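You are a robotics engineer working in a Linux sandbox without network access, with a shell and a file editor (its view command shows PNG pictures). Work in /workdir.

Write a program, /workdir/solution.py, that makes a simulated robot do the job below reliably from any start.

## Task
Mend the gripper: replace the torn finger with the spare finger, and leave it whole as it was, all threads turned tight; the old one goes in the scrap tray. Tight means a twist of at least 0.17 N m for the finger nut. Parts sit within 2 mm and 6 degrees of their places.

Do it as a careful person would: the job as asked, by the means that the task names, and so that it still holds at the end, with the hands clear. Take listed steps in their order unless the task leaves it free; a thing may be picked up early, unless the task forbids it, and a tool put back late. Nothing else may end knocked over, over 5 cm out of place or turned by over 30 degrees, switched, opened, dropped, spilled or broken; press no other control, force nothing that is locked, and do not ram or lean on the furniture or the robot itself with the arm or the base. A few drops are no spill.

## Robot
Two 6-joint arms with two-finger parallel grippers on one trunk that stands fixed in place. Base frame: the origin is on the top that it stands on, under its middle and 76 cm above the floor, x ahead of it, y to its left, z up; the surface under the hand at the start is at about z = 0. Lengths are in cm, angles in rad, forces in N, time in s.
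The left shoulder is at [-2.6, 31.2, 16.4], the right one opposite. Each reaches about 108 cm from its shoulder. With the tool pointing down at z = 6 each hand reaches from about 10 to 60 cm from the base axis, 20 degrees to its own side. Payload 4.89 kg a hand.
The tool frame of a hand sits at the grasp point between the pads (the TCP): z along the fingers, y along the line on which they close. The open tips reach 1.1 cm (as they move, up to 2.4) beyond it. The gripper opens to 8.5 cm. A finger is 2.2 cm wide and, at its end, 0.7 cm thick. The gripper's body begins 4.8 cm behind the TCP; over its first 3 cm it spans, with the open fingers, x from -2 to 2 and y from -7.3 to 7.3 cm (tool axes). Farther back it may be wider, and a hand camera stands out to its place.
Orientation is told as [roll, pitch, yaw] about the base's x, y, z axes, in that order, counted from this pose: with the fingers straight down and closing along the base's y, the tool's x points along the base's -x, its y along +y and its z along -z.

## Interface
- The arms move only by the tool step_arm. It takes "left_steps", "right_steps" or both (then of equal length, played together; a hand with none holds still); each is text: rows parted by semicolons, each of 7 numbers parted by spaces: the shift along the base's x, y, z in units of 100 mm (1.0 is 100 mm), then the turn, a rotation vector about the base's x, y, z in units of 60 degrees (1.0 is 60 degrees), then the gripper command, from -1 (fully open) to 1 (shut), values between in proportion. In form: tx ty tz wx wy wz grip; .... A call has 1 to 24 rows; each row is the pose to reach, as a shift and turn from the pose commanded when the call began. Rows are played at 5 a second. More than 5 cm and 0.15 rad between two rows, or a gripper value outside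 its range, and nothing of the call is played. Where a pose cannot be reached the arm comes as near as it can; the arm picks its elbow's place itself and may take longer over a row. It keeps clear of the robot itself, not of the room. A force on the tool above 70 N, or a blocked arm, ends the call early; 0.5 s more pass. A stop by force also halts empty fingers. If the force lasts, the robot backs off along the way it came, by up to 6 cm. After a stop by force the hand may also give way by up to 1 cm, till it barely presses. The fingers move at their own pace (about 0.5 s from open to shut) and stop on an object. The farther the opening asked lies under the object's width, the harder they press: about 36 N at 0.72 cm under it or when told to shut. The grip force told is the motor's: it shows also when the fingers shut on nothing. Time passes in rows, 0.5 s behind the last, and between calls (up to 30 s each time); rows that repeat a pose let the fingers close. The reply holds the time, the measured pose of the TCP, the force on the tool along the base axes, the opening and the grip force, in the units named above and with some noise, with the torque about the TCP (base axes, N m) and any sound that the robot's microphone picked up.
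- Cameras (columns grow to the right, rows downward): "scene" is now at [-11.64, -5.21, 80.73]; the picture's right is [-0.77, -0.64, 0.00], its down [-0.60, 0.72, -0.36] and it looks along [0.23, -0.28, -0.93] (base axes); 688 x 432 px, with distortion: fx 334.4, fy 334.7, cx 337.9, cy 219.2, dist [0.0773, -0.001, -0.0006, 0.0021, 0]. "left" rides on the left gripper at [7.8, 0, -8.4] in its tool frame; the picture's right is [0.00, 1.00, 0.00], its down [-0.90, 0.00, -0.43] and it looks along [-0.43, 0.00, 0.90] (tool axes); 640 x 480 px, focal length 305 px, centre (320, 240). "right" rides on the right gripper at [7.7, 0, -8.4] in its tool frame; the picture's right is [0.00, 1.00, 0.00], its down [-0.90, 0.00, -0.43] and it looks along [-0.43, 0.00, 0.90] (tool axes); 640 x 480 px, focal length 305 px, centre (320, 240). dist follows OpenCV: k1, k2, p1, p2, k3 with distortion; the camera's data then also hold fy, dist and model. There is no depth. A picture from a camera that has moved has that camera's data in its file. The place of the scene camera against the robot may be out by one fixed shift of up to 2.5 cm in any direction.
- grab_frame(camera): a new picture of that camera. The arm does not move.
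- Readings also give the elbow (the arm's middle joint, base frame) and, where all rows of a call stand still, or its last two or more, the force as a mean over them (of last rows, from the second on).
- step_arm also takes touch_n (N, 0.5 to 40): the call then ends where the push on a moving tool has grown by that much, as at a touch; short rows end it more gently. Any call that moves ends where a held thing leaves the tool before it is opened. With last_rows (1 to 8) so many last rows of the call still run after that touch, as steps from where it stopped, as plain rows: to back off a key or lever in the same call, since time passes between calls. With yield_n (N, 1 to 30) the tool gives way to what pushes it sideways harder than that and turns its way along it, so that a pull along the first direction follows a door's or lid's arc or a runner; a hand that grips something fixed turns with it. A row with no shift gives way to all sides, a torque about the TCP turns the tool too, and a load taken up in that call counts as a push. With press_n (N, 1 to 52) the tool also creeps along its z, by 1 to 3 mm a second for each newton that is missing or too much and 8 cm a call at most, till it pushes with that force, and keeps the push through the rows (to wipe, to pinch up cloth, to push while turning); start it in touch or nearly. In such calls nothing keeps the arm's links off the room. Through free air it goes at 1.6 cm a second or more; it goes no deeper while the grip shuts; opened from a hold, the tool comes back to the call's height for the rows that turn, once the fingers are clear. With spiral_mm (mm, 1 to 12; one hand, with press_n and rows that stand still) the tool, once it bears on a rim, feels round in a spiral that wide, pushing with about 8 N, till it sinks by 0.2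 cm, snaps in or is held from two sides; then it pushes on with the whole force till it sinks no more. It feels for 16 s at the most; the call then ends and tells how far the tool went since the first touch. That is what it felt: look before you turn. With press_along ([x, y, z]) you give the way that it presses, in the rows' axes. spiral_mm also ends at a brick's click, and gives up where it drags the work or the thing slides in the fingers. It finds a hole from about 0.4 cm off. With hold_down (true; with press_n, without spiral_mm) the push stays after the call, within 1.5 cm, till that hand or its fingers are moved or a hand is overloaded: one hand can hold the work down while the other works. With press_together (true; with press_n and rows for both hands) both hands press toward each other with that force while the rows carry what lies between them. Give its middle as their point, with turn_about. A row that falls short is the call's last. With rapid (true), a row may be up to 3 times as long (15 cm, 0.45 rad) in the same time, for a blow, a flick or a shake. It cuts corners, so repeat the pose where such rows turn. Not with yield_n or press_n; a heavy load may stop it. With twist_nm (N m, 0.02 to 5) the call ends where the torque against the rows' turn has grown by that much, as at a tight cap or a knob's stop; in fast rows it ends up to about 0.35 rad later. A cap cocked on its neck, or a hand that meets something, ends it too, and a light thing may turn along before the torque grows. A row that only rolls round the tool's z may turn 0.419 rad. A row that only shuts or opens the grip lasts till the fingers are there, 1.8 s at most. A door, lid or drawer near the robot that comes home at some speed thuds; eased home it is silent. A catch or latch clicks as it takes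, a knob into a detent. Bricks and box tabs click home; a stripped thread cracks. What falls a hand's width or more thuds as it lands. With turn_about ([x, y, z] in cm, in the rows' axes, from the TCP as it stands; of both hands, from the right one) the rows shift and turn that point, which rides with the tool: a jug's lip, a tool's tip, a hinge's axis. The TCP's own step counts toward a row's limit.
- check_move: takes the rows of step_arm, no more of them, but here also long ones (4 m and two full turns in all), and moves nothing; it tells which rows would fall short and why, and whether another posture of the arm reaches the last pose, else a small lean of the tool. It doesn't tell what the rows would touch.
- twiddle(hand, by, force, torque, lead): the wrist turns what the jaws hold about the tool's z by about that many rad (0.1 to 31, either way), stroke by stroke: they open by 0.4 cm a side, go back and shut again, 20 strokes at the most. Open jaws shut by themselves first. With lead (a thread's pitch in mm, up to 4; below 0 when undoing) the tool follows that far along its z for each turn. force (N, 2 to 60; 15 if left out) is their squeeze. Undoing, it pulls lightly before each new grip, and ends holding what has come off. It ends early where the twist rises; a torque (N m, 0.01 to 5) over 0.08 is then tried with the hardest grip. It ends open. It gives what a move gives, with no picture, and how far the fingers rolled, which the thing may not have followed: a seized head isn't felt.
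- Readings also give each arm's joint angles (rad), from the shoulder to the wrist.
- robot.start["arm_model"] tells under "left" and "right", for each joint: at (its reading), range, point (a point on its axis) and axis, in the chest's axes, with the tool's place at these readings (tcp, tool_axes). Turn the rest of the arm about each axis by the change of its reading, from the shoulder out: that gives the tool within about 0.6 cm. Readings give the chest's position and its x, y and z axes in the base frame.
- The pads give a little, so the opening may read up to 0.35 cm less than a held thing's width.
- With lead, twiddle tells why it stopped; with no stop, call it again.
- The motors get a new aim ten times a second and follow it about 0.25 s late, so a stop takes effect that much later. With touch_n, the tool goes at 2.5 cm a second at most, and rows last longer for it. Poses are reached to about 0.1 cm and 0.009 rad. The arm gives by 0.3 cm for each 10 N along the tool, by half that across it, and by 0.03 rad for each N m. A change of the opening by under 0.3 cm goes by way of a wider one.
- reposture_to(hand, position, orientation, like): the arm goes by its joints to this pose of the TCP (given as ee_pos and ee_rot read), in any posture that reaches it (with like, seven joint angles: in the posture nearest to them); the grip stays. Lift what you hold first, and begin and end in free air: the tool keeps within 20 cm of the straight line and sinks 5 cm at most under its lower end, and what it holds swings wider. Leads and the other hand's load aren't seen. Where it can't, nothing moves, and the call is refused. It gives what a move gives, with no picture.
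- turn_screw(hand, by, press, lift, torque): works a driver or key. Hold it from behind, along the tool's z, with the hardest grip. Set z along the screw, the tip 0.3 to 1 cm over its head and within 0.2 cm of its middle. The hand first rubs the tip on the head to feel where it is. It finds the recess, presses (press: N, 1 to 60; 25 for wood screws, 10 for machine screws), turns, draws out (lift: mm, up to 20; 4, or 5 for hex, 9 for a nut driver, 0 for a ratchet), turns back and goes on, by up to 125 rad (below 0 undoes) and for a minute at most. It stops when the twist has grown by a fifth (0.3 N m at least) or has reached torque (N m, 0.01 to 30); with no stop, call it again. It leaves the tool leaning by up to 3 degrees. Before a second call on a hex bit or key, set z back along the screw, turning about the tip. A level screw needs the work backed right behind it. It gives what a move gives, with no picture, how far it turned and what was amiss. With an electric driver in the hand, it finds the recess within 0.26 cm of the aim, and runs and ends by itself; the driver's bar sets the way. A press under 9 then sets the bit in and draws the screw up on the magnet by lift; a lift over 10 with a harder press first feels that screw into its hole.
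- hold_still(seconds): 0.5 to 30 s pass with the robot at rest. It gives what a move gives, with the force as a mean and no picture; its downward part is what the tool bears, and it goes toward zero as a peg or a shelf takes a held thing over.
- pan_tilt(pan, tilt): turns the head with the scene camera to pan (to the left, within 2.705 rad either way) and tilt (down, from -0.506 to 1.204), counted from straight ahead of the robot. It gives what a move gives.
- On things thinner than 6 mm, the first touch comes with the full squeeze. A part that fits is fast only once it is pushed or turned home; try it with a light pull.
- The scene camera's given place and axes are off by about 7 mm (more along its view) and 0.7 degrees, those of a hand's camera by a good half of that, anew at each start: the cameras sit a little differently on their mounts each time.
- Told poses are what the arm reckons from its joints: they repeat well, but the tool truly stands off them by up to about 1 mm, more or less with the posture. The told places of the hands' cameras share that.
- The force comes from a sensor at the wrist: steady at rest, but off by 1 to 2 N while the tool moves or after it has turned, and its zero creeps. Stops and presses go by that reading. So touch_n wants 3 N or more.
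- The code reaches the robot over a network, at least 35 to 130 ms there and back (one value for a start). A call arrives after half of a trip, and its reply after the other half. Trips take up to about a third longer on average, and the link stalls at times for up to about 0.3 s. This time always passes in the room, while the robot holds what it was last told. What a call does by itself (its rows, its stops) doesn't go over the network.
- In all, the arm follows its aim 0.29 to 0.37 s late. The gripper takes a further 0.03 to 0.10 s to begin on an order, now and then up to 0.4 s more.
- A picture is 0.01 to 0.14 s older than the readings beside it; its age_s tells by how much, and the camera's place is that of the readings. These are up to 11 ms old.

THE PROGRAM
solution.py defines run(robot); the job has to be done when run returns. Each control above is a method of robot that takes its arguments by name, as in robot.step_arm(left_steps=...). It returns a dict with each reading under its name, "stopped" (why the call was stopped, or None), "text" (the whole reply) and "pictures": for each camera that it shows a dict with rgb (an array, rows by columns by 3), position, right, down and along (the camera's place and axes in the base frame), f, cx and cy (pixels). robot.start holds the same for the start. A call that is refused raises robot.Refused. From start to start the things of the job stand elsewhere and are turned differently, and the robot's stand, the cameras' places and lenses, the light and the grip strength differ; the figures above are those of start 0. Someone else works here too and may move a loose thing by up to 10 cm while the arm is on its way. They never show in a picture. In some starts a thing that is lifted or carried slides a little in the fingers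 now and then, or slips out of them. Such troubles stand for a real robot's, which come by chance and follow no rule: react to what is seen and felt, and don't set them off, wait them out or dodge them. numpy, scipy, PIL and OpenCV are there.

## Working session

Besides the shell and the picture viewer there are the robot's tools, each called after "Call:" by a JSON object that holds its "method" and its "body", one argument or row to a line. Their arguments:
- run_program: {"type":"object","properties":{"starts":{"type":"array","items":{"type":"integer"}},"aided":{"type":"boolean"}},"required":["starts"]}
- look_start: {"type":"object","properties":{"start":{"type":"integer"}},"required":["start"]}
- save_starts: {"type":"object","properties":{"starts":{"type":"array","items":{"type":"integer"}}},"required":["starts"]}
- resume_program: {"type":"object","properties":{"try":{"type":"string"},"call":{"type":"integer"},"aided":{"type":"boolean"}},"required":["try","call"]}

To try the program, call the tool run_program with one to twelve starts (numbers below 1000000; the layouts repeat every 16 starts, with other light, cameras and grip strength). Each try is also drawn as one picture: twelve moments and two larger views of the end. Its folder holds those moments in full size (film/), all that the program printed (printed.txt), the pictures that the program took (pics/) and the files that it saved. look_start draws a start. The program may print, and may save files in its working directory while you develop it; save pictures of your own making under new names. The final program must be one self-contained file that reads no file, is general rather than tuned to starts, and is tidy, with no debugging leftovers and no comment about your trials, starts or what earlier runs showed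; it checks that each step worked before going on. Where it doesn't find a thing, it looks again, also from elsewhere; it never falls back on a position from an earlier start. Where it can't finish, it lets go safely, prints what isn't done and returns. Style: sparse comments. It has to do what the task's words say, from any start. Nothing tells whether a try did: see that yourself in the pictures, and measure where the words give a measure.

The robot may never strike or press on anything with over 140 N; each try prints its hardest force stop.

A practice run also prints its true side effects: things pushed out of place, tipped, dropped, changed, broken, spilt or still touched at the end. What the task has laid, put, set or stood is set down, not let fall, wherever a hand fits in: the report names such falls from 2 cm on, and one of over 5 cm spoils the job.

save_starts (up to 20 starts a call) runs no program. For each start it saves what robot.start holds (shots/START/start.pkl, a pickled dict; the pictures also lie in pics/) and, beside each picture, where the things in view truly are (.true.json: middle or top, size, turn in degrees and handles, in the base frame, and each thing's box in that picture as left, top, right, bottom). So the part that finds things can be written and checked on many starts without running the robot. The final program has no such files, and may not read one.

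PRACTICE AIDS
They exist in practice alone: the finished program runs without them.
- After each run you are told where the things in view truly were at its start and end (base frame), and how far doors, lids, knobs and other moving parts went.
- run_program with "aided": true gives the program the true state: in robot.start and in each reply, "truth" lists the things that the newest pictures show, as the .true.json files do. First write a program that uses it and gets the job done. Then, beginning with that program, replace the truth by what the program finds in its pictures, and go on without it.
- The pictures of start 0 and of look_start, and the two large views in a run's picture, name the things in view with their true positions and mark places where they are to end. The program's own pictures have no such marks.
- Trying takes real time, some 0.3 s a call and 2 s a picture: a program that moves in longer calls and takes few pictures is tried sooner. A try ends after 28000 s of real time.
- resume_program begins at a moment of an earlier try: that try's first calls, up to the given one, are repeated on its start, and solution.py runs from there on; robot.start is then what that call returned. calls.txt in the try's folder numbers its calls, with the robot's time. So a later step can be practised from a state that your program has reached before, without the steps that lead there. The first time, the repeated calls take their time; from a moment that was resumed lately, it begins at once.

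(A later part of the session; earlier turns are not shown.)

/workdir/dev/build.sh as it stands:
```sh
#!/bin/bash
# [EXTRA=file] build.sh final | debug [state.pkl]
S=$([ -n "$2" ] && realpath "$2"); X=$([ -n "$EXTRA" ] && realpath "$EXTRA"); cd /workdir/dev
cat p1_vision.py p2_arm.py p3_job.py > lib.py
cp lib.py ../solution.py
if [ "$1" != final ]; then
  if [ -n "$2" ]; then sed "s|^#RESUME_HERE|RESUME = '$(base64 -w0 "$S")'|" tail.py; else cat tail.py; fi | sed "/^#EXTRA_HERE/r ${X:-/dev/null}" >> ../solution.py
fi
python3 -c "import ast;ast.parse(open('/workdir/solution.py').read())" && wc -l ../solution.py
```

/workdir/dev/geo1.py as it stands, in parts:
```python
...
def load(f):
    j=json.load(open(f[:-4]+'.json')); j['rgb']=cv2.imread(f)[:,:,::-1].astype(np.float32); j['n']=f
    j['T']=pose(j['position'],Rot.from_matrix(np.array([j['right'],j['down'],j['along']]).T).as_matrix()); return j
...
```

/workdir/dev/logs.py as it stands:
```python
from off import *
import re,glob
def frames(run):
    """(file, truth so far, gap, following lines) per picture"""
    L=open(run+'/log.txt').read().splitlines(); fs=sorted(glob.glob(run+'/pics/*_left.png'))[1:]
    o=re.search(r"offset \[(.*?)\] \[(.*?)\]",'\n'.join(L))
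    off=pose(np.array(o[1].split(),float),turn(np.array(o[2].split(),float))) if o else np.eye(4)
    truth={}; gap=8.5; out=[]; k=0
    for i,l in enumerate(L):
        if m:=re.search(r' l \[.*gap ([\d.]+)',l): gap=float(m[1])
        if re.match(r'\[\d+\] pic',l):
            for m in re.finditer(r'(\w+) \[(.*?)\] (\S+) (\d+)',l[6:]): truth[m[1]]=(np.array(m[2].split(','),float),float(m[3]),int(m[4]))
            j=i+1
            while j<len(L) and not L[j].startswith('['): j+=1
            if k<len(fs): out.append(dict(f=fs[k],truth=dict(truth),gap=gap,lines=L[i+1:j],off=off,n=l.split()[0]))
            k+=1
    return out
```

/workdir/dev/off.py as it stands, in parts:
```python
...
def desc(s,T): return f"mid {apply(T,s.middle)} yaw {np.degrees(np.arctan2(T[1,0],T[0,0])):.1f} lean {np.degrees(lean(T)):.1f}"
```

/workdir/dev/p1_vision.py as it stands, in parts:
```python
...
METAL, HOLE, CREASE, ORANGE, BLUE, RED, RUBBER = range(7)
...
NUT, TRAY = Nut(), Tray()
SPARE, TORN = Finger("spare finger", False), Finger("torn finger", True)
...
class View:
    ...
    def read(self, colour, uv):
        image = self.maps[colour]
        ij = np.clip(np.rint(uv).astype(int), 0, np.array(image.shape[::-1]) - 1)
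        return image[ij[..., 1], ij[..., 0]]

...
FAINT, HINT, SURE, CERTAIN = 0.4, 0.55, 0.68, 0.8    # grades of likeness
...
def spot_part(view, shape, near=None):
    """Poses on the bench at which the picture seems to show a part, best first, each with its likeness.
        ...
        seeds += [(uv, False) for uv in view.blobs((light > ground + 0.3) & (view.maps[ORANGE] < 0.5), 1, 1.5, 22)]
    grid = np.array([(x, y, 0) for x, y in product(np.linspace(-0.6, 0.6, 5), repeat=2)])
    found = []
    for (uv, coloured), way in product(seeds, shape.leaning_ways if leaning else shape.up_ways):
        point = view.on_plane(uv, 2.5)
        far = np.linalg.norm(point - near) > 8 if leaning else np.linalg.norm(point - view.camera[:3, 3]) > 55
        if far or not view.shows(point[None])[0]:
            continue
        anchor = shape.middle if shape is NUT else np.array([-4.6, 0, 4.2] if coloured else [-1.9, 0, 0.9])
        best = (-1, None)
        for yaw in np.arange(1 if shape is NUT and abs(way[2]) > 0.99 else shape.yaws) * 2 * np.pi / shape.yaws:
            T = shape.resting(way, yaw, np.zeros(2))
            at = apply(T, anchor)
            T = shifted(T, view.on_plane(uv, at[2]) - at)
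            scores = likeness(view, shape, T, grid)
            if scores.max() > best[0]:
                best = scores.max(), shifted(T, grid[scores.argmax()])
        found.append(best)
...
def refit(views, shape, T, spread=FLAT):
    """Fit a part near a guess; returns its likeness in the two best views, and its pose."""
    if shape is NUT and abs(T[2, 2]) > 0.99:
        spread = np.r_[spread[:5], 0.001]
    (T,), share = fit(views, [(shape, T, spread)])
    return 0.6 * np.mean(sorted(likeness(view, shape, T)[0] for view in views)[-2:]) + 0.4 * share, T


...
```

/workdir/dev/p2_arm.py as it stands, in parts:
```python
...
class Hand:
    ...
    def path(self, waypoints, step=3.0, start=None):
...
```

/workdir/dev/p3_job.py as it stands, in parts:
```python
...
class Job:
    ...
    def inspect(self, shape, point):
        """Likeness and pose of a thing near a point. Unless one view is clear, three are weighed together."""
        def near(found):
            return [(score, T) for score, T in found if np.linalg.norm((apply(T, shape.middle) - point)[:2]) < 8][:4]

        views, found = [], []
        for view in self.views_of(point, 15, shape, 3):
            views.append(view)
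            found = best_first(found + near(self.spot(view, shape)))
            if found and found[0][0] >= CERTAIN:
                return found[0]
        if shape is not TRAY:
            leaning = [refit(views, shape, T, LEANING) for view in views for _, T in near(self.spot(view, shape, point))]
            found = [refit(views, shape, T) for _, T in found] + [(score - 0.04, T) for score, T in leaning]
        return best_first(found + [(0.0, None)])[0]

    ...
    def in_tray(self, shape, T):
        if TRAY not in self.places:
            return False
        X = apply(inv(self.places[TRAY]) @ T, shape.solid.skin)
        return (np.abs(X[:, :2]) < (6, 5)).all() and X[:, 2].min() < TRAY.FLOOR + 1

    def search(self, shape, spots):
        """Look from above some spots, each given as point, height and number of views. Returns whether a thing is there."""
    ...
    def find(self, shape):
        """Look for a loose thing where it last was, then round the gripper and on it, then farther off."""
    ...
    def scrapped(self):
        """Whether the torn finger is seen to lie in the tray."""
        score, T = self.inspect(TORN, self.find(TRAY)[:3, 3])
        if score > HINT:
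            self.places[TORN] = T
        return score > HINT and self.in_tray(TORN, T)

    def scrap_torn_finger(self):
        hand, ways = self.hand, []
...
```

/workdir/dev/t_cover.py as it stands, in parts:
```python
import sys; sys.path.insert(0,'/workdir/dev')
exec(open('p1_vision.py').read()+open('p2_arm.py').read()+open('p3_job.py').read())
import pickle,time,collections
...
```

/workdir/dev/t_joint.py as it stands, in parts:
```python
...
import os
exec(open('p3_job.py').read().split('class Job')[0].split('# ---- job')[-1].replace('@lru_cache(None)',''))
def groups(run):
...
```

```bash
cd /workdir/dev; python3 - <<'EOF'
def sub(f, a, b):
    s = open(f).read(); assert s.count(a) == 1, (f, a, s.count(a)); open(f, 'w').write(s.replace(a, b))
J = 'p3_job.py'
sub(J, '''        score, T = self.inspect(TORN, self.find(TRAY)[:3, 3])
        if score > HINT:
            self.places[TORN] = T
        return score > HINT and self.in_tray(TORN, T)
''', '''        score, T = self.inspect(TORN, self.find(TRAY)[:3, 3])
        inside = score > FAINT and self.in_tray(TORN, T)
        if inside or score > HINT:
            self.places[TORN] = T
        return inside
''')
sub(J, '''            found = [refit(views, shape, T) for _, T in found] + [(score - 0.04, T) for score, T in leaning]
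''', '''            found += near([(0, self.places[shape])] if shape in self.places else [])
            found = [refit(views, shape, T) for _, T in found] + [(score - 0.04, T) for score, T in leaning]
''')
sub('p1_vision.py', '''        anchor = shape.middle if shape is NUT else np.array([-4.6, 0, 4.2] if coloured else [-1.9, 0, 0.9])
''', '''        steel = (-3.7, 0, 2.8) if way[0] > 0.9 else (-1.9, 0, 0.9)
        anchor = shape.middle if shape is NUT else (-4.6, 0, 4.2) if coloured else steel
''')
EOF
cat > /tmp/t.py <<'EOF'
import sys; sys.path.insert(0,'/workdir/dev')
from logs import *
fr = frames('/workdir/runs/026_start213')
off = frames('/workdir/runs/024_start213')[0]['off']
import os
fs = sorted(glob.glob('/workdir/runs/026_start213/pics/*_left.png')); print(len(fs), len(fr), fs[:3])
k = 0
for f in fr:
    if 128 < int(f['n'][1:-1]) < 182 and any('spot_part' in l for l in f['lines']):
        v = load(f['f'], f['gap'], off); r = spot_part(v, TORN)
        print(f['n'], f['truth']['torn'], [f"{q:.2f} {desc(TORN, T)}" for q, T in r[:1]], [l[20:75] for l in f['lines'] if 'spot_part' in l][:1])
EOF
OMP_NUM_THREADS=1 python3 /tmp/t.py
```

```text
180 179 ['/workdir/runs/026_start213/pics/073_left.png', '/workdir/runs/026_start213/pics/076_left.png', '/workdir/runs/026_start213/pics/080_left.png']
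[131] (array([  5.5, -19.2,   3. ]), -90.0, 81) ['0.86 mid [  4.705 -13.301   2.466] yaw 26.4 lean 0.2'] [' torn finger 0.88 [  4.742 -13.344   2.458] 27 0 | 0.87']
[134] (array([  5.5, -19.2,   3. ]), -90.0, 81) ['0.91 mid [  4.687 -13.323   2.413] yaw 27.9 lean 0.1'] [' torn finger 0.86 [  4.707 -13.319   2.465] 26 0 | 0.86']
[137] (array([  5.5, -19.2,   3. ]), -90.0, 81) ['0.81 mid [  4.68  -13.299   2.383] yaw 26.8 lean 0.1'] [' torn finger 0.91 [  4.672 -13.328   2.411] 28 0 | 0.91']
[140] (array([  5.5, -19.2,   3. ]), -90.0, 81) ['0.77 mid [  4.707 -13.248   2.39 ] yaw 27.2 lean 0.1'] [' torn finger 0.81 [  4.674 -13.284   2.384] 27 0 | 0.81']
[143] (array([  5.5, -19.2,   3. ]), -90.0, 81) ['0.83 mid [  4.677 -13.308   2.39 ] yaw 27.3 lean 0.2'] [' torn finger 0.77 [  4.699 -13.228   2.391] 27 0 | 0.77']
[146] (array([  5.5, -19.2,   3. ]), -90.0, 81) ['0.83 mid [  4.645 -13.287   2.358] yaw 27.2 lean 0.2'] [' torn finger 0.83 [  4.67  -13.288   2.389] 27 0 | 0.82']
[149] (array([  5.5, -19.2,   3. ]), -90.0, 81) ['0.90 mid [  4.687 -13.341   2.402] yaw 27.3 lean 0.2'] [' torn finger 0.83 [  4.66  -13.282   2.359] 27 0 | 0.83']
[153] (array([  5.5, -19.2,   3. ]), -90.0, 81) ['0.90 mid [  4.661 -13.346   2.328] yaw 27.4 lean 0.1'] [' torn finger 0.90 [  4.674 -13.346   2.4  ] 27 0 | 0.89']
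[174] (array([12.8,  7.8,  3.4]), -90.0, 81) ['0.84 mid [  4.595 -13.235   2.466] yaw 26.8 lean 0.1'] [' torn finger 0.58 [12.735  9.151  2.421] -90 0 | 0.58 [']
[177] (array([12.8,  7.8,  3.4]), -90.0, 81) ['0.72 mid [12.865  7.689  2.907] yaw -89.3 lean 80.9'] [' torn finger 0.83 [  4.619 -13.215   2.464] 27 0 | 0.57']
[181] (array([12.8,  7.8,  3.4]), -90.0, 81) ['0.74 mid [12.886  7.673  2.896] yaw -89.3 lean 80.9'] [' torn finger 0.53 [12.911  7.551  2.457] 88 0 | 0.50 [ ']
```

```bash
cd /workdir; dev/build.sh debug
```

```text
1731 ../solution.py
```

Call:
{"method": "run_program", "body": {
  "starts": [304,305,306,307,308,309,310,311],
  "aided": true
}}

```text
start 304: the program ran to its end; ended at 591 s after 167 calls; force stops 0; side effects: none; picture: runs/027_start304/film.png
truly, at the start (base frame, cm): gripper finger middle [14.0, -12.0, 9.0], turned 90.0 degrees; spare finger middle [2.6, -27.1, 2.4], turned -158.0 degrees; finger nut middle [14.0, -9.9, 9.0], turned -90.0 degrees; finger nut middle [14.0, -22.1, 9.0], turned -90.0 degrees; torn finger middle [14.0, -20.1, 9.0], turned -90.0 degrees; scrap top [12.8, 2.5, 0.4], turned -90.0 degrees; yellow jar lid middle [51.1, -4.4, 8.5], turned -90.0 degrees; washer jar middle [51.1, -4.4, 4.8], turned -90.0 degrees; sticky note pad middle [41.0, 1.1, 0.9], turned -70.0 degrees; steel washer middle [51.1, -4.5, 1.5], turned -30.0 degrees; yellow pencil middle [46.4, 2.4, 0.4], turned -92.0 degrees; steel washer middle [51.1, -4.4, 1.2], turned -50.0 degrees; driver bit middle [42.9, 5.1, 0.3], turned -88.0 degrees; small screwdriver middle [36.3, 5.6, 0.7], turned -53.0 degrees; preheater dial middle [47.3, -50.5, 2.7], turned to 0.0 degrees (shut 0.0, open 180.0); eraser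 middle [25.0, -7.0, 0.6], turned -110.0 degrees
truly, at the end (base frame, cm): gripper finger middle [14.0, -12.0, 9.0], turned 90.0 degrees; spare finger middle [14.0, -20.0, 9.0], turned -91.0 degrees; finger nut middle [14.0, -9.9, 9.0], turned -109.0 degrees; finger nut middle [14.0, -22.1, 9.0], turned 70.0 degrees; torn finger middle [13.0, 2.6, 2.8], turned -90.0 degrees; scrap top [12.8, 2.5, 0.4], turned -90.0 degrees; scrap tray middle [12.8, 2.5, 1.4], turned -90.0 degrees; eraser middle [25.0, -7.0, 0.6], turned -110.0 degrees; marker pen middle [26.0, -20.0, 0.9], turned -78.0 degrees; small screwdriver middle [36.3, 5.6, 0.7], turned -53.0 degrees; yellow jar lid middle [51.1, -4.4, 8.5], turned -90.0 degrees; aa battery middle [45.0, -19.8, 0.7], turned 0.0 degrees; sponge middle [27.0, -37.0, 1.6]
truly, parts that move: preheater dial turns from 0 (shut) to 180 (open) degrees: 0 at the start, 0 to 0 on the way, 0 at the end
0 drops 167 calls

start 305: the program ran to its end; ended at 1114 s after 4917 calls; force stops 0; side effects: none; picture: runs/027_start305/film.png
truly, at the start (base frame, cm): gripper finger middle [14.0, -6.9, 9.0], turned 90.0 degrees; spare finger middle [12.9, -27.4, 2.4], turned 162.0 degrees; finger nut middle [14.0, -4.9, 9.0], turned -90.0 degrees; finger nut middle [14.0, -17.1, 9.0], turned -90.0 degrees; torn finger middle [14.0, -15.1, 9.0], turned -90.0 degrees; scrap top [12.8, 7.5, 0.4], turned -90.0 degrees; flux remover bottle trigger middle [29.0, -50.9, 18.0], turned to -0.0 degrees (shut 0.0, open 20.0); yellow jar lid middle [51.2, 0.6, 8.5], turned -90.0 degrees; washer jar middle [51.2, 0.6, 4.8], turned -90.0 degrees; parts bag middle [65.6, -9.8, 5.6]; parts carton middle [65.2,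 -3.4, 4.6], turned -124.0 degrees; coupler pack middle [58.3, -5.4, 2.0], turned -124.0 degrees; parts bag middle [69.3, -0.7, 4.2]; steel washer middle [51.1, 0.5, 1.5], turned -30.0 degrees; belt pack middle [64.1, 3.3, 2.0], turned -123.0 degrees; flux remover bottle middle [28.0, -48.0, 11.2], turned 110.0 degrees
truly, at the end (base frame, cm): gripper finger middle [14.0, -6.9, 9.0], turned 90.0 degrees; spare finger middle [9.3, -33.1, 0.9], turned -120.0 degrees; finger nut middle [14.0, -4.9, 9.0], turned -90.0 degrees; finger nut middle [5.5, -22.0, 1.6], turned 71.0 degrees; torn finger middle [12.7, 7.4, 2.8], turned -90.0 degrees; scrap top [12.8, 7.5, 0.4], turned -90.0 degrees; sponge middle [27.0, -32.0, 1.6]; flux remover bottle middle [28.0, -48.0, 11.2], turned 110.0 degrees; marker pen middle [26.0, -15.0, 0.9], turned -78.0 degrees; circuit board middle [39.0, -29.0, 0.7], turned -84.0 degrees; circuit board middle [39.0, -40.0, 0.7], turned -94.0 degrees; eraser middle [25.0, -2.0, 0.6], turned -110.0 degrees; aa battery middle [44.3, -21.2, 0.7], turned 10.0 degrees; aa battery middle [44.6, -18.2, 0.7], turned 5.0 degrees; aa battery middle [45.0, -14.8, 0.7], turned 0.0 degrees; scrap tray middle [12.8, 7.5, 1.4], turned -90.0 degrees
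truly, parts that move: flux remover bottle trigger turns from 0 (shut) to 20 (open) degrees: -0 at the start, -0 to -0 on the way, -0 at the end; preheater dial turns from 0 (shut) to 180 (open) degrees: 0 at the start, 0 to 0 on the way, 0 at the end; charger minus contact slides from 0 (shut) to 2 (open) mm: -0 at the start, -0 to -0 on the way, -0 at the end; charger plus contact slides from 0 (shut) to 2 (open) mm: -0 at the start, -0 to -0 on the way, -0 at the end
0 drops 4917 calls
!! scrap_torn_finger: Slipped the part slipped out of the fingers
!! hover: Slipped the part slipped out of the fingers
!! set_down: Slipped the part slipped out of the fingers
!! grip: Blocked there is no clear way for the arm
!! nudge: Failure the spare finger lies out of reach
!! grip: Blocked the left arm stopped short (out of reach)
!! pick_up: Blocked the spare finger lies where it cannot be gripped
!! recover: Blocked the left arm stopped short (out of reach)
!! nudge: Failure the spare finger lies out of reach
!! nudge: Failure the spare finger lies out of reach
Stopped: the spare finger lies out of reach. Not done: fit the spare finger, screw its nut on tight, tighten the other f

start 306: the program ran to its end; ended at 611 s after 192 calls; force stops 0; side effects: none; picture: runs/027_start306/film.png
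truly, at the start (base frame, cm): gripper finger middle [14.0, -16.9, 9.0], turned 90.0 degrees; spare finger middle [8.3, -19.5, 2.4], turned -77.0 degrees; finger nut middle [14.0, -14.9, 9.0], turned -90.0 degrees; torn finger middle [14.0, -25.1, 9.0], turned -90.0 degrees; scrap top [12.8, -2.5, 0.4], turned -90.0 degrees; parts bag middle [65.6, -19.8, 5.6]; pen pot middle [55.0, -27.0, 4.9], turned -90.0 degrees; pulley pack middle [66.0, -20.5, 2.8], turned -123.0 degrees; charger plus contact middle [59.7, -35.0, 2.4], slid to -0.0 (shut 0.0, open 0.2); charger minus contact middle [54.7, -35.0, 2.4], slid to -0.0 (shut 0.0, open 0.2); cell charger middle [58.0, -35.0, 1.2], turned -90.0 degrees; parts carton middle [65.2, -13.4, 4.6], turned -124.0 degrees; coupler pack middle [58.3, -15.4, 2.0], turned -124.0 degrees; parts bag middle [69.3, -10.7, 4.2]; yellow jar lid middle [51.2, -9.4, 8.5], turned -90.0 degrees; bearing pack middle [71.8, -11.8, 2.0], turned -124.0 degrees
truly, at the end (base frame, cm): gripper finger middle [14.0, -16.9, 9.0], turned 90.0 degrees; spare finger middle [14.0, -25.1, 9.0], turned -90.0 degrees; finger nut middle [14.0, -14.9, 9.0], turned -118.0 degrees; finger nut middle [14.0, -27.1, 9.0], turned 63.0 degrees; torn finger middle [12.9, -2.5, 2.8], turned -90.0 degrees; scrap top [12.8, -2.5, 0.4], turned -90.0 degrees; scrap tray middle [12.8, -2.5, 1.4], turned -90.0 degrees; eraser middle [25.0, -12.0, 0.6], turned -110.0 degrees; marker pen middle [26.0, -25.0, 0.9], turned -78.0 degrees; small screwdriver middle [36.3, 0.6, 0.7], turned -53.0 degrees; aa battery middle [45.0, -24.8, 0.7], turned 0.0 degrees; sponge middle [27.0, -42.0, 1.6]
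truly, parts that move: charger plus contact slides from 0 (shut) to 2 (open) mm: -0 at the start, -0 to -0 on the way, -0 at the end; charger minus contact slides from 0 (shut) to 2 (open) mm: -0 at the start, -0 to -0 on the way, -0 at the end
0 drops 192 calls
!! start_thread: Blocked the nut does not take the thread

start 307: the program ran to its end; ended at 600 s after 192 calls; force stops 0; side effects: none; picture: runs/027_start307/film.png
truly, at the start (base frame, cm): gripper finger middle [14.0, -6.9, 9.0], turned 90.0 degrees; spare finger middle [12.2, -25.5, 2.4], turned 82.0 degrees; finger nut middle [14.0, -4.9, 9.0], turned -90.0 degrees; finger nut middle [14.0, -17.1, 9.0], turned -90.0 degrees; torn finger middle [14.0, -15.1, 9.0], turned -90.0 degrees; scrap top [12.8, 7.5, 0.4], turned -90.0 degrees; flux remover bottle trigger middle [29.0, -50.9, 18.0], turned to -0.0 degrees (shut 0.0, open 20.0); flux remover bottle middle [28.0, -48.0, 11.2], turned 110.0 degrees; yellow jar lid middle [51.2, 0.6, 8.5], turned -90.0 degrees; preheater dial middle [47.3, -45.5, 2.7], turned to 0.0 degrees (shut 0.0, open 180.0); washer jar middle [51.2, 0.6, 4.8], turned -90.0 degrees; sticky note pad middle [41.0, 6.1, 0.9], turned -70.0 degrees; circuit board middle [39.0, -40.0, 0.7], turned -94.0 degrees; steel washer middle [51.1, 0.5, 1.5], turned -30.0 degrees; yellow pencil middle [46.4, 7.4, 0.4], turned -92.0 degrees; aa battery middle [45.0, -14.8, 0.7], turned 0.0 degrees
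truly, at the end (base frame, cm): gripper finger middle [14.0, -6.9, 9.0], turned 90.0 degrees; spare finger middle [14.0, -15.1, 9.0], turned -90.0 degrees; finger nut middle [14.0, -4.9, 9.0], turned -110.0 degrees; finger nut middle [14.0, -17.1, 9.0], turned 71.0 degrees; torn finger middle [12.9, 7.5, 2.8], turned -90.0 degrees; scrap top [12.8, 7.5, 0.4], turned -90.0 degrees; scrap tray middle [12.8, 7.5, 1.4], turned -90.0 degrees; eraser middle [25.0, -2.0, 0.6], turned -110.0 degrees; marker pen middle [26.0, -15.0, 0.9], turned -78.0 degrees; small screwdriver middle [36.3, 10.6, 0.7], turned -53.0 degrees; sticky note pad middle [41.0, 6.1, 0.9], turned -70.0 degrees; yellow jar lid middle [51.2, 0.6, 8.5], turned -90.0 degrees; washer jar middle [51.2, 0.6, 4.8], turned -90.0 degrees; aa battery middle [45.0, -14.8, 0.7], turned 0.0 degrees; sponge middle [27.0, -32.0, 1.6]; steel washer middle [51.1, 0.5, 1.5], turned -30.0 degrees
truly, parts that move: flux remover bottle trigger turns from 0 (shut) to 20 (open) degrees: -0 at the start, -0 to -0 on the way, -0 at the end; preheater dial turns from 0 (shut) to 180 (open) degrees: 0 at the start, 0 to 0 on the way, 0 at the end
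0 drops 192 calls
!! fit_spare: Blocked the spare finger does not go onto the stud

start 308: the program ran to its end; ended at 624 s after 230 calls; force stops 0; side effects: marker was pushed out of place; picture: runs/027_start308/film.png
truly, at the start (base frame, cm): gripper finger middle [14.0, -11.9, 9.0], turned 90.0 degrees; spare finger middle [18.3, -30.9, 2.4], turned -151.0 degrees; finger nut middle [14.0, -9.9, 9.0], turned -90.0 degrees; finger nut middle [14.0, -22.1, 9.0], turned -90.0 degrees; torn finger middle [14.0, -20.1, 9.0], turned -90.0 degrees; scrap top [12.8, 2.5, 0.4], turned -90.0 degrees; flux remover bottle trigger middle [29.0, -55.9, 18.0], turned to -0.0 degrees (shut 0.0, open 20.0); flux remover bottle middle [28.0, -53.0, 11.2], turned 110.0 degrees; preheater dial middle [47.3, -50.5, 2.7], turned to 0.0 degrees (shut 0.0, open 180.0); yellow jar lid middle [51.2, -4.4, 8.5], turned -90.0 degrees; circuit board middle [39.0, -45.0, 0.7], turned -94.0 degrees; washer jar middle [51.2, -4.4, 4.8], turned -90.0 degrees; steel washer middle [51.1, -4.5, 1.5], turned -30.0 degrees; circuit board middle [39.0, -34.0, 0.7], turned -84.0 degrees; sponge middle [27.0, -37.0, 1.6]; coupler pack middle [58.3, -10.4, 2.0], turned -124.0 degrees
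truly, at the end (base frame, cm): gripper finger middle [14.0, -11.9, 9.0], turned 90.0 degrees; spare finger middle [14.0, -20.1, 9.0], turned -90.0 degrees; finger nut middle [14.0, -9.9, 9.0], turned -111.0 degrees; finger nut middle [14.0, -22.1, 9.0], turned -15.0 degrees; torn finger middle [12.8, 2.2, 2.8], turned -90.0 degrees; scrap top [12.8, 2.5, 0.4], turned -90.0 degrees; scrap tray middle [12.8, 2.5, 1.4], turned -90.0 degrees; eraser middle [25.0, -7.0, 0.6], turned -110.0 degrees; marker pen middle [29.3, -18.9, 0.8], turned -69.0 degrees; small screwdriver middle [36.3, 5.6, 0.7], turned -53.0 degrees; yellow jar lid middle [51.2, -4.4, 8.5], turned -90.0 degrees; aa battery middle [45.0, -19.8, 0.7], turned 0.0 degrees; sponge middle [27.0, -37.0, 1.6]
truly, parts that move: flux remover bottle trigger turns from 0 (shut) to 20 (open) degrees: -0 at the start, -0 to -0 on the way, -0 at the end; preheater dial turns from 0 (shut) to 180 (open) degrees: 0 at the start, 0 to 0 on the way, 0 at the end
0 drops 230 calls
!! hover: Slipped the part slipped out of the fingers
!! fit_spare: Blocked the spare finger does not go onto the stud

start 309: the program ran to its end; ended at 563 s after 176 calls; force stops 0; side effects: none; picture: runs/027_start309/film.png
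truly, at the start (base frame, cm): gripper finger middle [14.0, -7.0, 9.0], turned 90.0 degrees; spare finger middle [4.7, -13.3, 2.4], turned 27.0 degrees; finger nut middle [14.0, -4.9, 9.0], turned -90.0 degrees; finger nut middle [14.0, -17.1, 9.0], turned -90.0 degrees; torn finger middle [14.0, -15.1, 9.0], turned -90.0 degrees; scrap top [12.8, 7.5, 0.4], turned -90.0 degrees; yellow jar lid middle [51.2, 0.6, 8.5], turned -90.0 degrees; flux remover bottle middle [28.0, -48.0, 11.2], turned 110.0 degrees; washer jar middle [51.2, 0.6, 4.8], turned -90.0 degrees; sticky note pad middle [41.0, 6.1, 0.9], turned -70.0 degrees; steel washer middle [51.1, 0.5, 1.5], turned -30.0 degrees; aa battery middle [45.0, -14.8, 0.7], turned 0.0 degrees; steel washer middle [51.2, 0.6, 1.2], turned -50.0 degrees; steel washer middle [51.2, 0.5, 0.9], turned -70.0 degrees; steel washer middle [51.2, 0.6, 0.6], turned -90.0 degrees; eraser middle [25.0, -2.0, 0.6], turned -110.0 degrees
truly, at the end (base frame, cm): gripper finger middle [14.0, -7.0, 9.0], turned 90.0 degrees; spare finger middle [14.0, -15.0, 9.0], turned -90.0 degrees; finger nut middle [14.0, -4.9, 9.0], turned -109.0 degrees; finger nut middle [14.0, -17.1, 9.0], turned 43.0 degrees; torn finger middle [12.8, 7.5, 2.8], turned -90.0 degrees; scrap top [12.8, 7.5, 0.4], turned -90.0 degrees; scrap tray middle [12.8, 7.5, 1.4], turned -90.0 degrees; eraser middle [25.0, -2.0, 0.6], turned -110.0 degrees; marker pen middle [26.0, -15.0, 0.9], turned -78.0 degrees; small screwdriver middle [36.3, 10.6, 0.7], turned -53.0 degrees; yellow jar lid middle [51.2, 0.6, 8.5], turned -90.0 degrees; washer jar middle [51.2, 0.6, 4.8], turned -90.0 degrees; aa battery middle [45.0, -14.8, 0.7], turned 0.0 degrees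; sponge middle [27.0, -32.0, 1.6]
0 drops 176 calls

start 310: the program ran to its end; ended at 1069 s after 579 calls; force stops 0; side effects: none; picture: runs/027_start310/film.png
truly, at the start (base frame, cm): gripper finger middle [14.0, -7.0, 9.0], turned 90.0 degrees; spare finger middle [13.1, -22.4, 2.4], turned -172.0 degrees; finger nut middle [14.0, -4.9, 9.0], turned -90.0 degrees; finger nut middle [14.0, -17.1, 9.0], turned -90.0 degrees; torn finger middle [14.0, -15.1, 9.0], turned -90.0 degrees; scrap top [12.8, 7.5, 0.4], turned -90.0 degrees; yellow jar lid middle [51.2, 0.6, 8.5], turned -90.0 degrees; flux remover bottle middle [28.0, -48.0, 11.2], turned 110.0 degrees; preheater dial middle [47.3, -45.5, 2.7], turned to 0.0 degrees (shut 0.0, open 180.0); washer jar middle [51.2, 0.6, 4.8], turned -90.0 degrees; sticky note pad middle [41.0, 6.1, 0.9], turned -70.0 degrees; steel washer middle [51.1, 0.5, 1.5], turned -30.0 degrees; aa battery middle [45.0, -14.8, 0.7], turned 0.0 degrees; circuit board middle [39.0, -40.0, 0.7], turned -94.0 degrees; eraser middle [25.0, -2.0, 0.6], turned -110.0 degrees; yellow pencil middle [46.4, 7.4, 0.4], turned -92.0 degrees
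truly, at the end (base frame, cm): gripper finger middle [14.0, -7.0, 9.0], turned 90.0 degrees; spare finger middle [14.0, -15.1, 9.0], turned -90.0 degrees; finger nut middle [14.0, -4.9, 9.0], turned -111.0 degrees; finger nut middle [14.0, -17.1, 9.0], turned -27.0 degrees; torn finger middle [12.7, 7.6, 2.8], turned -90.0 degrees; scrap top [12.8, 7.5, 0.4], turned -90.0 degrees; scrap tray middle [12.8, 7.5, 1.4], turned -90.0 degrees; eraser middle [25.0, -2.0, 0.6], turned -110.0 degrees; marker pen middle [26.0, -15.0, 0.9], turned -78.0 degrees; small screwdriver middle [36.3, 10.6, 0.7], turned -53.0 degrees; yellow jar lid middle [51.2, 0.6, 8.5], turned -90.0 degrees; washer jar middle [51.2, 0.6, 4.8], turned -90.0 degrees; aa battery middle [45.0, -14.8, 0.7], turned 0.0 degrees; sponge middle [27.0, -32.0, 1.6]; steel washer middle [51.1, 0.5, 1.5], turned -30.0 degrees
truly, parts that move: preheater dial turns from 0 (shut) to 180 (open) degrees: 0 at the start, 0 to 0 on the way, 0 at the end
0 drops 579 calls
!! fit_spare: Blocked the spare finger does not go onto the stud
!! fit_spare: Blocked the spare finger does not go onto the stud
!! hover: Slipped the part slipped out of the fingers
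!! hover: Slipped the part slipped out of the fingers
!! grip: Blocked the left arm stopped short (out of reach)

start 311: the program ran to its end; ended at 589 s after 173 calls; force stops 0; side effects: none; picture: runs/027_start311/film.png
truly, at the start (base frame, cm): gripper finger middle [14.0, -7.0, 9.0], turned 90.0 degrees; spare finger middle [17.2, -21.0, 2.4], turned 14.0 degrees; finger nut middle [14.0, -4.9, 9.0], turned -90.0 degrees; finger nut middle [14.0, -17.1, 9.0], turned -90.0 degrees; torn finger middle [14.0, -15.1, 9.0], turned -90.0 degrees; scrap top [12.8, 7.5, 0.4], turned -90.0 degrees; flux remover bottle middle [28.0, -48.0, 11.2], turned 110.0 degrees; yellow jar lid middle [51.2, 0.6, 8.5], turned -90.0 degrees; preheater dial middle [47.3, -45.5, 2.7], turned to 0.0 degrees (shut 0.0, open 180.0); washer jar middle [51.2, 0.6, 4.8], turned -90.0 degrees; circuit board middle [39.0, -40.0, 0.7], turned -94.0 degrees; steel washer middle [51.1, 0.5, 1.5], turned -30.0 degrees; coupler pack middle [58.3, -5.4, 2.0], turned -124.0 degrees; parts bag middle [65.6, -9.9, 5.6]; pen pot middle [55.0, -17.0, 4.9], turned -90.0 degrees; sticky note pad middle [41.0, 6.1, 0.9], turned -70.0 degrees
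truly, at the end (base frame, cm): gripper finger middle [14.0, -7.0, 9.0], turned 90.0 degrees; spare finger middle [14.0, -15.0, 9.0], turned -90.0 degrees; finger nut middle [14.0, -4.9, 9.0], turned -108.0 degrees; finger nut middle [14.0, -17.1, 9.0], turned 34.0 degrees; torn finger middle [12.8, 7.4, 2.8], turned -89.0 degrees; scrap top [12.8, 7.5, 0.4], turned -90.0 degrees; scrap tray middle [12.8, 7.5, 1.4], turned -90.0 degrees; eraser middle [25.0, -2.0, 0.6], turned -110.0 degrees; marker pen middle [26.0, -15.0, 0.9], turned -78.0 degrees; small screwdriver middle [36.3, 10.6, 0.7], turned -53.0 degrees; yellow jar lid middle [51.2, 0.6, 8.5], turned -90.0 degrees; washer jar middle [51.2, 0.6, 4.8], turned -90.0 degrees; aa battery middle [45.0, -14.8, 0.7], turned 0.0 degrees; sponge middle [27.0, -32.0, 1.6]; steel washer middle [51.1, 0.5, 1.5], turned -30.0 degrees
truly, parts that move: preheater dial turns from 0 (shut) to 180 (open) degrees: 0 at the start, 0 to 0 on the way, 0 at the end
0 drops 173 calls
```

```bash
cd /workdir; cd runs/027_start305; grep -n -v "check:\|refit\|state\|spot_in_hand" log.txt | sed -n '60,190p' | grep -v "^[0-9]*:!! \(fit_sp\|fetch\|pick_up\|put_down\)" | cut -c1-150
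```

```text
68:== scrap_torn_finger
70:== grip torn finger
71:[54] 274.1 step l [14.0, -12.81, 15.14] [0.002, 0.0, 1.581] gap 3.48 F [-0.1, 0.1, 0.2] M [-0.02, -0.03, -0.01]  
72:[55] 277.0 step l [14.02, -12.83, 11.0] [0.002, 0.0, 1.581] gap 3.48 F [0.1, -0.1, 0.3] M [0.01, 0.02, 0.02] 5  
73:[56] 278.9 step l [14.02, -12.84, 10.99] [0.002, 0.0, 1.573] gap 1.8 F [-0.21, -0.41, -0.06] M [0.02, -0.03, 0.01]  
74:[57] pic 
76:[58] 281.4 step l [14.0, -12.82, 14.01] [0.002, 0.0, 1.573] gap 1.8 F [-0.5, 0.0, -0.9] M [0.01, -0.07, 0.0]  
77:== set_down
78:[61] 285.4 step l [12.68, 9.87, 8.23] [0.002, 0.0, 1.573] gap 1.8 F [-0.4, -0.2, -0.1] M [0.04, -0.06, 0.02]  
79:[62] pic torn [12.7, 7.6, 6.0] -90.0 5
81:[63] 287.6 step l [12.65, 9.83, 6.03] [0.002, 0.0, 1.573] gap 1.8 F [0.6, 0.0, -0.7] M [0.01, 0.07, -0.01] 3  
82:[64] 289.6 step l [12.65, 9.78, 5.34] [0.002, 0.0, 1.573] gap 1.8 F [0.0, 0.4, -0.4] M [-0.11, -0.02, 0.02] 3 stopped in row 7 (left hand): TOUCH 
83:[65] 291.5 step l [12.64, 9.78, 5.34] [0.002, 0.0, 1.573] gap 3.4 F [-0.15, 0.54, -0.39] M [-0.09, 0.01, 0.02]  
84:[66] 293.0 step l [12.64, 9.8, 9.36] [0.002, 0.002, 1.573] gap 3.4 F [-0.4, -0.3, -1.1] M [0.04, -0.05, -0.01]  
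85:== find scrap tray
86:[68] 294.4 step l [13.37, 10.98, 15.03] [-0.007, 0.0, 1.337] gap 3.4 F [-0.4, -0.5, -0.4] M [0.07, -0.07, 0.01]  
87:[69] pic torn [12.7, 7.4, 2.8] -90.0 0
88:   spot_tray (0.0s): scrap tray 0.91 [12.786  7.552  1.226] 90 0 | 0.32 [11.721  8.447  1.4  ] 0 0
89:[71] 295.8 step l [13.5, 10.95, 14.81] [-0.007, 0.0, 1.355] gap 3.4 F [-0.6, 0.6, 0.0] M [-0.09, -0.08, 0.01]  
90:[72] pic 
91:   spot_part (5.5s): torn finger 0.88 [12.631  7.556  2.51 ] -90 0 | 0.88 [12.631  7.556  2.51 ] -90 0 | 0.65 [31.001 17.337  3.003] 137 81
94:   inspect (5.6s): torn finger 0.89 [12.623  7.499  2.755] -90 0
95:   scrapped (5.8s): True
96:== fit_spare
98:== find spare finger
99:[74] 304.9 step l [14.09, -23.92, 14.95] [-0.005, -0.003, 1.26] gap 3.4 F [-0.3, 0.7, -0.1] M [-0.12, -0.05, 0.02]  
100:[75] pic 
101:   spot_part (4.8s): spare finger 0.93 [ 12.905 -27.381   2.418] 162 0 | 0.93 [ 12.905 -27.381   2.418] 162 0 | 0.72 [24.904  2.063  0.9  ] 72 90
102:== fetch spare finger
103:== grip spare finger
104:[78] 313.6 step l [15.07, -28.11, 8.6] [0.003, 0.002, -0.321] gap 3.4 F [-1.0, 2.9, -0.3] M [-0.43, -0.16, 0.05]  
105:[79] pic 
107:[80] 316.7 step l [14.96, -28.11, 4.39] [0.003, 0.002, -0.32] gap 3.4 F [1.1, -0.1, 0.4] M [0.03, 0.17, -0.01] 5  
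108:[81] 318.6 step l [14.97, -28.1, 4.38] [-0.004, 0.0, -0.319] gap 1.8 F [1.01, -0.09, 0.19] M [0.08, 0.13, -0.01]  
109:[82] pic 
111:== hover
112:[84] 321.0 step l [14.8, -24.85, 13.17] [-0.005, -0.002, 0.08] gap 0.0 F [1.0, -0.7, -0.2] M [0.09, 0.15, -0.04] stopped in row 8 (left hand): the
113:!! travel: Slipped the part slipped out of the fingers
114:!! hover: Slipped the part slipped out of the fingers
116:== recover
117:[86] 322.6 step l [14.77, -24.84, 17.34] [-0.005, -0.002, 0.075] gap 3.48 F [1.1, -0.5, 0.2] M [0.08, 0.15, -0.02]  
118:== fit_spare
120:== find spare finger
121:[88] 324.6 step l [13.54, -26.92, 14.98] [-0.002, -0.002, -0.502] gap 3.48 F [0.8, 0.3, 0.2] M [-0.03, 0.13, 0.0]  
122:[89] pic spare [13.7, -22.5, 0.9] 162.0 90
123:   spot_part (3.6s): spare finger 0.92 [ 13.634 -22.46    0.909] 162 90 | 0.92 [ 13.634 -22.46    0.909] 162 90 | 0.44 [ 13.249 -23.935   2.993] 1
124:== fetch spare finger
125:== pick_up spare finger
126:== grip spare finger
127:[92] 330.2 step l [12.34, -24.19, 7.13] [0.0, 0.0, -0.314] gap 2.4 F [1.1, 0.2, 0.5] M [-0.02, 0.16, -0.01]  
128:[93] pic 
130:[94] 333.3 step l [12.34, -24.22, 2.89] [0.0, 0.0, -0.314] gap 2.4 F [-0.3, -0.1, 0.1] M [0.0, -0.04, -0.01] 5  
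131:[95] 335.2 step l [12.34, -24.22, 2.9] [0.002, 0.0, -0.314] gap 0.8 F [-0.43, -0.55, 0.19] M [0.05, -0.1, -0.04]  
132:[96] pic 
134:== put_down
155:== set_down
156:[125] 340.5 step l [10.71, -21.68, 11.4] [0.0, -0.002, -1.075] gap 0.0 F [-0.9, 1.3, 0.1] M [-0.21, -0.15, 0.02] stopped in row 11 (left hand): th
157:!! travel: Slipped the part slipped out of the fingers
158:!! set_down: Slipped the part slipped out of the fingers
162:== recover
163:[127] 342.1 step l [10.7, -21.68, 15.65] [0.0, -0.002, -1.072] gap 3.48 F [-0.7, 0.8, -0.5] M [-0.15, -0.13, 0.0]  
164:== fit_spare
166:== find spare finger
167:[129] 344.1 step l [12.8, -22.34, 14.99] [0.002, 0.0, -0.496] gap 3.48 F [-0.7, -0.1, -0.3] M [0.0, -0.1, -0.01]  
168:[130] pic spare [11.2, -31.6, 0.9] -101.0 90
169:   spot_part (4.8s): spare finger 0.85 [ 11.161 -31.474   0.897] -100 90 | 0.85 [ 11.161 -31.474   0.897] -100 90 | 0.55 [25.993  1.252  0.744] 72
170:== fetch spare finger
171:== pick_up spare finger
200:== grip spare finger
204:!! travel: Blocked there is no clear way for the arm
205:!! grip: Blocked there is no clear way for the arm
209:== recover
210:[164] 352.9 step l [12.84, -22.33, 19.19] [0.002, 0.0, -0.496] gap 2.4 F [-0.5, 0.4, -0.6] M [-0.07, -0.08, 0.0]  
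211:== fit_spare
213:== find spare finger
214:[166] 354.7 step l [14.23, -33.18, 15.02] [-0.002, -0.002, -0.487] gap 2.4 F [-0.8, 0.4, -0.2] M [-0.07, -0.12, 0.0]  
215:[167] pic 
216:   spot_part (5.3s): spare finger 0.82 [ 11.155 -31.529   0.848] -100 90 | 0.63 [ 10.705 -31.432   0.91 ] -100 90 | 0.62 [ 23.966 -30.457   2.412]
217:== fetch spare finger
218:== pick_up spare finger
317:== nudge spare finger
1425:!! nudge: Failure the spare finger lies out of reach
1429:== recover
1430:[1470] 460.8 step l [14.25, -33.12, 19.19] [-0.002, -0.002, -0.487] gap 0.0 F [-0.5, 0.2, 0.2] M [-0.05, -0.07, -0.01]  
1431:== fit_spare
1433:== find spare finger
1434:[1472] 462.2 step l [14.15, -33.27, 14.98] [-0.002, 0.0, -0.522] gap 0.0 F [-0.4, 0.1, -0.2] M [0.0, -0.08, 0.0]  
1435:[1473] pic 
1436:   spot_part (5.1s): spare finger 0.81 [ 11.132 -31.545   0.863] -100 90 | 0.81 [ 11.132 -31.545   0.863] -100 90 | 0.63 [33.254 -9.584  0.745] 1
1437:== fetch spare finger
1438:== pick_up spare finger
1526:== grip spare finger
1527:[1563] 476.7 step l [11.57, -29.31, 6.72] [0.007, 0.962, -0.169] gap 2.88 F [-0.9, -1.6, -2.6] M [0.2, 0.31, -0.24]  
1528:[1564] pic 
1530:[1565] 478.2 step l [11.56, -29.33, 6.23] [0.006, 0.96, -0.178] gap 2.88 F [0.8, 0.6, 0.0] M [-0.03, 0.07, 0.07] 5  
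1531:!! grip: Blocked the left arm stopped short (out of reach)
1535:== recover
1536:[1567] 479.8 step l [11.57, -29.29, 10.37] [0.006, 0.96, -0.178] gap 2.88 F [-0.3, -0.2, 0.0] M [0.04, -0.01, -0.06]  
1537:== fit_spare
1539:== find spare finger
1540:[1569] 482.4 step l [14.5, -32.48, 14.98] [-0.007, 0.002, -0.29] gap 2.88 F [0.3, 1.4, 2.7] M [-0.22, -0.04, 0.02]  
1541:[1570] pic 
1542:   spot_part (3.6s): spare finger 0.81 [ 11.149 -31.535   0.833] -100 90 | 0.81 [ 11.149 -31.536   0.833] -100 90 | 0.49 [ 26.236 -13.278   2.404
1543:== fetch spare finger
1544:== pick_up spare finger
1639:== nudge spare finger
2328:[2437] 555.7 step l [14.79, -27.87, 7.03] [0.0, -0.002, -2.098] gap 0.0 F [0.5, 3.7, 2.3] M [-0.55, -0.06, 0.05]  
2329:[2438] 560.0 step l [12.24, -30.41, 2.75] [0.0, 0.0, -2.098] gap 0.0 F [0.2, 1.0, 0.3] M [-0.13, 0.04, -0.01] 5  
2333:== recover
2334:[2440] 561.2 step l [12.25, -30.43, 4.19] [0.0, -0.002, -2.096] gap 0.0 F [0.1, 0.2, -0.2] M [-0.02, 0.04, 0.0]  
2335:!! recover: Blocked the left arm stopped short (out of reach)
2336:== recover
2337:[2442] 562.8 step l [12.23, -30.45, 8.39] [0.0, -0.002, -2.096] gap 0.0 F [0.2, -0.1, -0.2] M [0.02, 0.04, 0.0]  
2338:== fit_spare
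2340:== find spare finger
```

```bash
cd /workdir/runs/027_start308; n=$(grep -n "Slipped" log.txt | head -1 | cut -d: -f1); sed -n "$((n-4)),$((n+75))p" log.txt | grep -v "check:\|refit\|state\|spot_in_hand\|^!! \(fit_sp\|fetch\|pick_up\|put_down\)" | cut -c1-140; ls film
```

```text
[74] pic 
== hover
[76] 306.1 step l [18.03, -25.66, 13.31] [-0.005, 0.007, 0.883] gap 0.0 F [0.3, -0.2, -0.5] M [0.02, 0.09, 0.0] stopped in row 8 (left hand)
!! travel: Slipped the part slipped out of the fingers
!! hover: Slipped the part slipped out of the fingers
== recover
[78] 307.7 step l [18.04, -25.78, 17.51] [-0.005, 0.007, 0.875] gap 3.48 F [0.7, -0.2, -0.9] M [0.04, 0.13, -0.01]  
== fit_spare
== find spare finger
[80] 309.1 step l [17.12, -25.98, 15.03] [-0.002, 0.0, 1.052] gap 3.48 F [0.5, 0.0, -0.3] M [0.0, 0.09, 0.01]  
[81] pic spare [23.4, -25.0, 0.9] 153.0 90
   spot_part (5.4s): spare finger 0.93 [ 23.425 -25.068   0.901] 153 90 | 0.58 [ 23.23  -10.826   2.989] -112 81 | 0.58 [26.801 -2.718  3.00
== fetch spare finger
== pick_up spare finger
== grip spare finger
[84] 316.7 step l [26.38, -24.35, 7.07] [-0.009, 0.641, 1.1] gap 2.88 F [-1.5, 1.3, -1.4] M [-0.28, -0.1, 0.09]  
[85] pic 
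[86] 319.7 step l [26.4, -24.29, 2.88] [-0.007, 0.641, 1.1] gap 2.88 F [0.0, 0.1, 0.6] M [0.03, -0.01, 0.03] 5  
[87] 321.7 step l [26.4, -24.29, 2.89] [-0.005, 0.641, 1.101] gap 1.27 F [0.02, -0.07, 0.82] M [0.04, 0.03, 0.03]  
[88] pic spare [23.5, -25.0, 0.9] 153.0 90
== put_down
== set_down
[118] 329.4 step l [22.9, -27.24, 8.86] [-0.698, -0.106, -1.356] gap 1.27 F [-2.7, 0.0, 0.0] M [0.03, -0.42, 0.09]  
[119] 333.3 step l [20.41, -29.3, 7.88] [0.009, -0.93, 3.133] gap 1.27 F [-3.0, -0.1, 0.7] M [0.0, -0.44, 0.06]  
[120] pic spare [18.5, -31.6, 5.9] -90.0 0
   check_load (0.6s): False in hand [2.31  4.36  4.172] pitch -53.2 -> [ 18.441 -33.681   3.558] yaw -90.1 lean 0.3
[121] 336.1 step l [20.45, -29.32, 5.57] [0.007, -0.93, 3.133] gap 1.27 F [-0.1, 0.3, -1.5] M [0.0, 0.09, 0.06] 3  
[122] 338.9 step l [20.42, -29.3, 4.43] [0.007, -0.932, 3.133] gap 1.27 F [-0.1, -0.3, 1.5] M [0.02, -0.09, -0.05] 3 stopped in row 11 (left
[123] 340.8 step l [20.42, -29.3, 4.42] [0.007, -0.932, 3.133] gap 2.92 F [-0.02, -0.42, 0.88] M [0.03, -0.15, -0.06]  
[124] 342.3 step l [20.44, -29.33, 8.44] [0.009, -0.932, 3.133] gap 2.92 F [-0.5, -0.4, -0.4] M [0.02, 0.0, -0.09]  
== find spare finger
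[126] 344.9 step l [15.06, -31.15, 15.08] [0.002, -0.001, 3.0] gap 2.92 F [2.1, -2.3, 0.5] M [0.39, 0.24, -0.06]  
[127] pic spare [18.5, -31.6, 2.4] -90.0 0
   spot_part (2.7s): spare finger 0.89 [ 18.455 -31.653   2.425] -90 0 | 0.89 [ 18.455 -31.653   2.425] -90 0 | 0.36 [ 16.906 -31.609   0.9 
== grip spare finger
[131] 353.3 step l [16.99, -30.15, 11.28] [-0.001, -0.002, -0.475] gap 3.4 F [3.9, -2.3, 0.7] M [0.36, 0.58, -0.03]  
[132] 357.4 step l [18.45, -29.47, 8.61] [0.002, 0.005, 1.57] gap 3.4 F [5.3, -1.8, 0.3] M [0.29, 0.86, -0.02]  
[133] pic 
[134] 360.4 step l [18.47, -29.37, 4.38] [0.002, 0.005, 1.57] gap 3.4 F [0.3, 0.3, 0.1] M [-0.03, 0.03, 0.0] 5  
[135] 362.4 step l [18.47, -29.37, 4.41] [0.0, -0.002, 1.571] gap 1.8 F [0.3, 0.63, 0.85] M [-0.1, 0.04, -0.01]  
[136] pic 
== hover
[138] 365.1 step l [13.98, -17.87, 14.18] [-0.002, 0.002, 1.58] gap 1.8 F [0.7, -0.2, -0.7] M [0.05, 0.07, -0.01]  
[139] pic spare [14.0, -20.1, 12.2] -90.0 0
00_0s.png
01_18s.png
02_38s.png
03_124s.png
04_246s.png
05_275s.png
06_308s.png
07_342s.png
08_380s.png
09_480s.png
10_570s.png
11_624s.png
```

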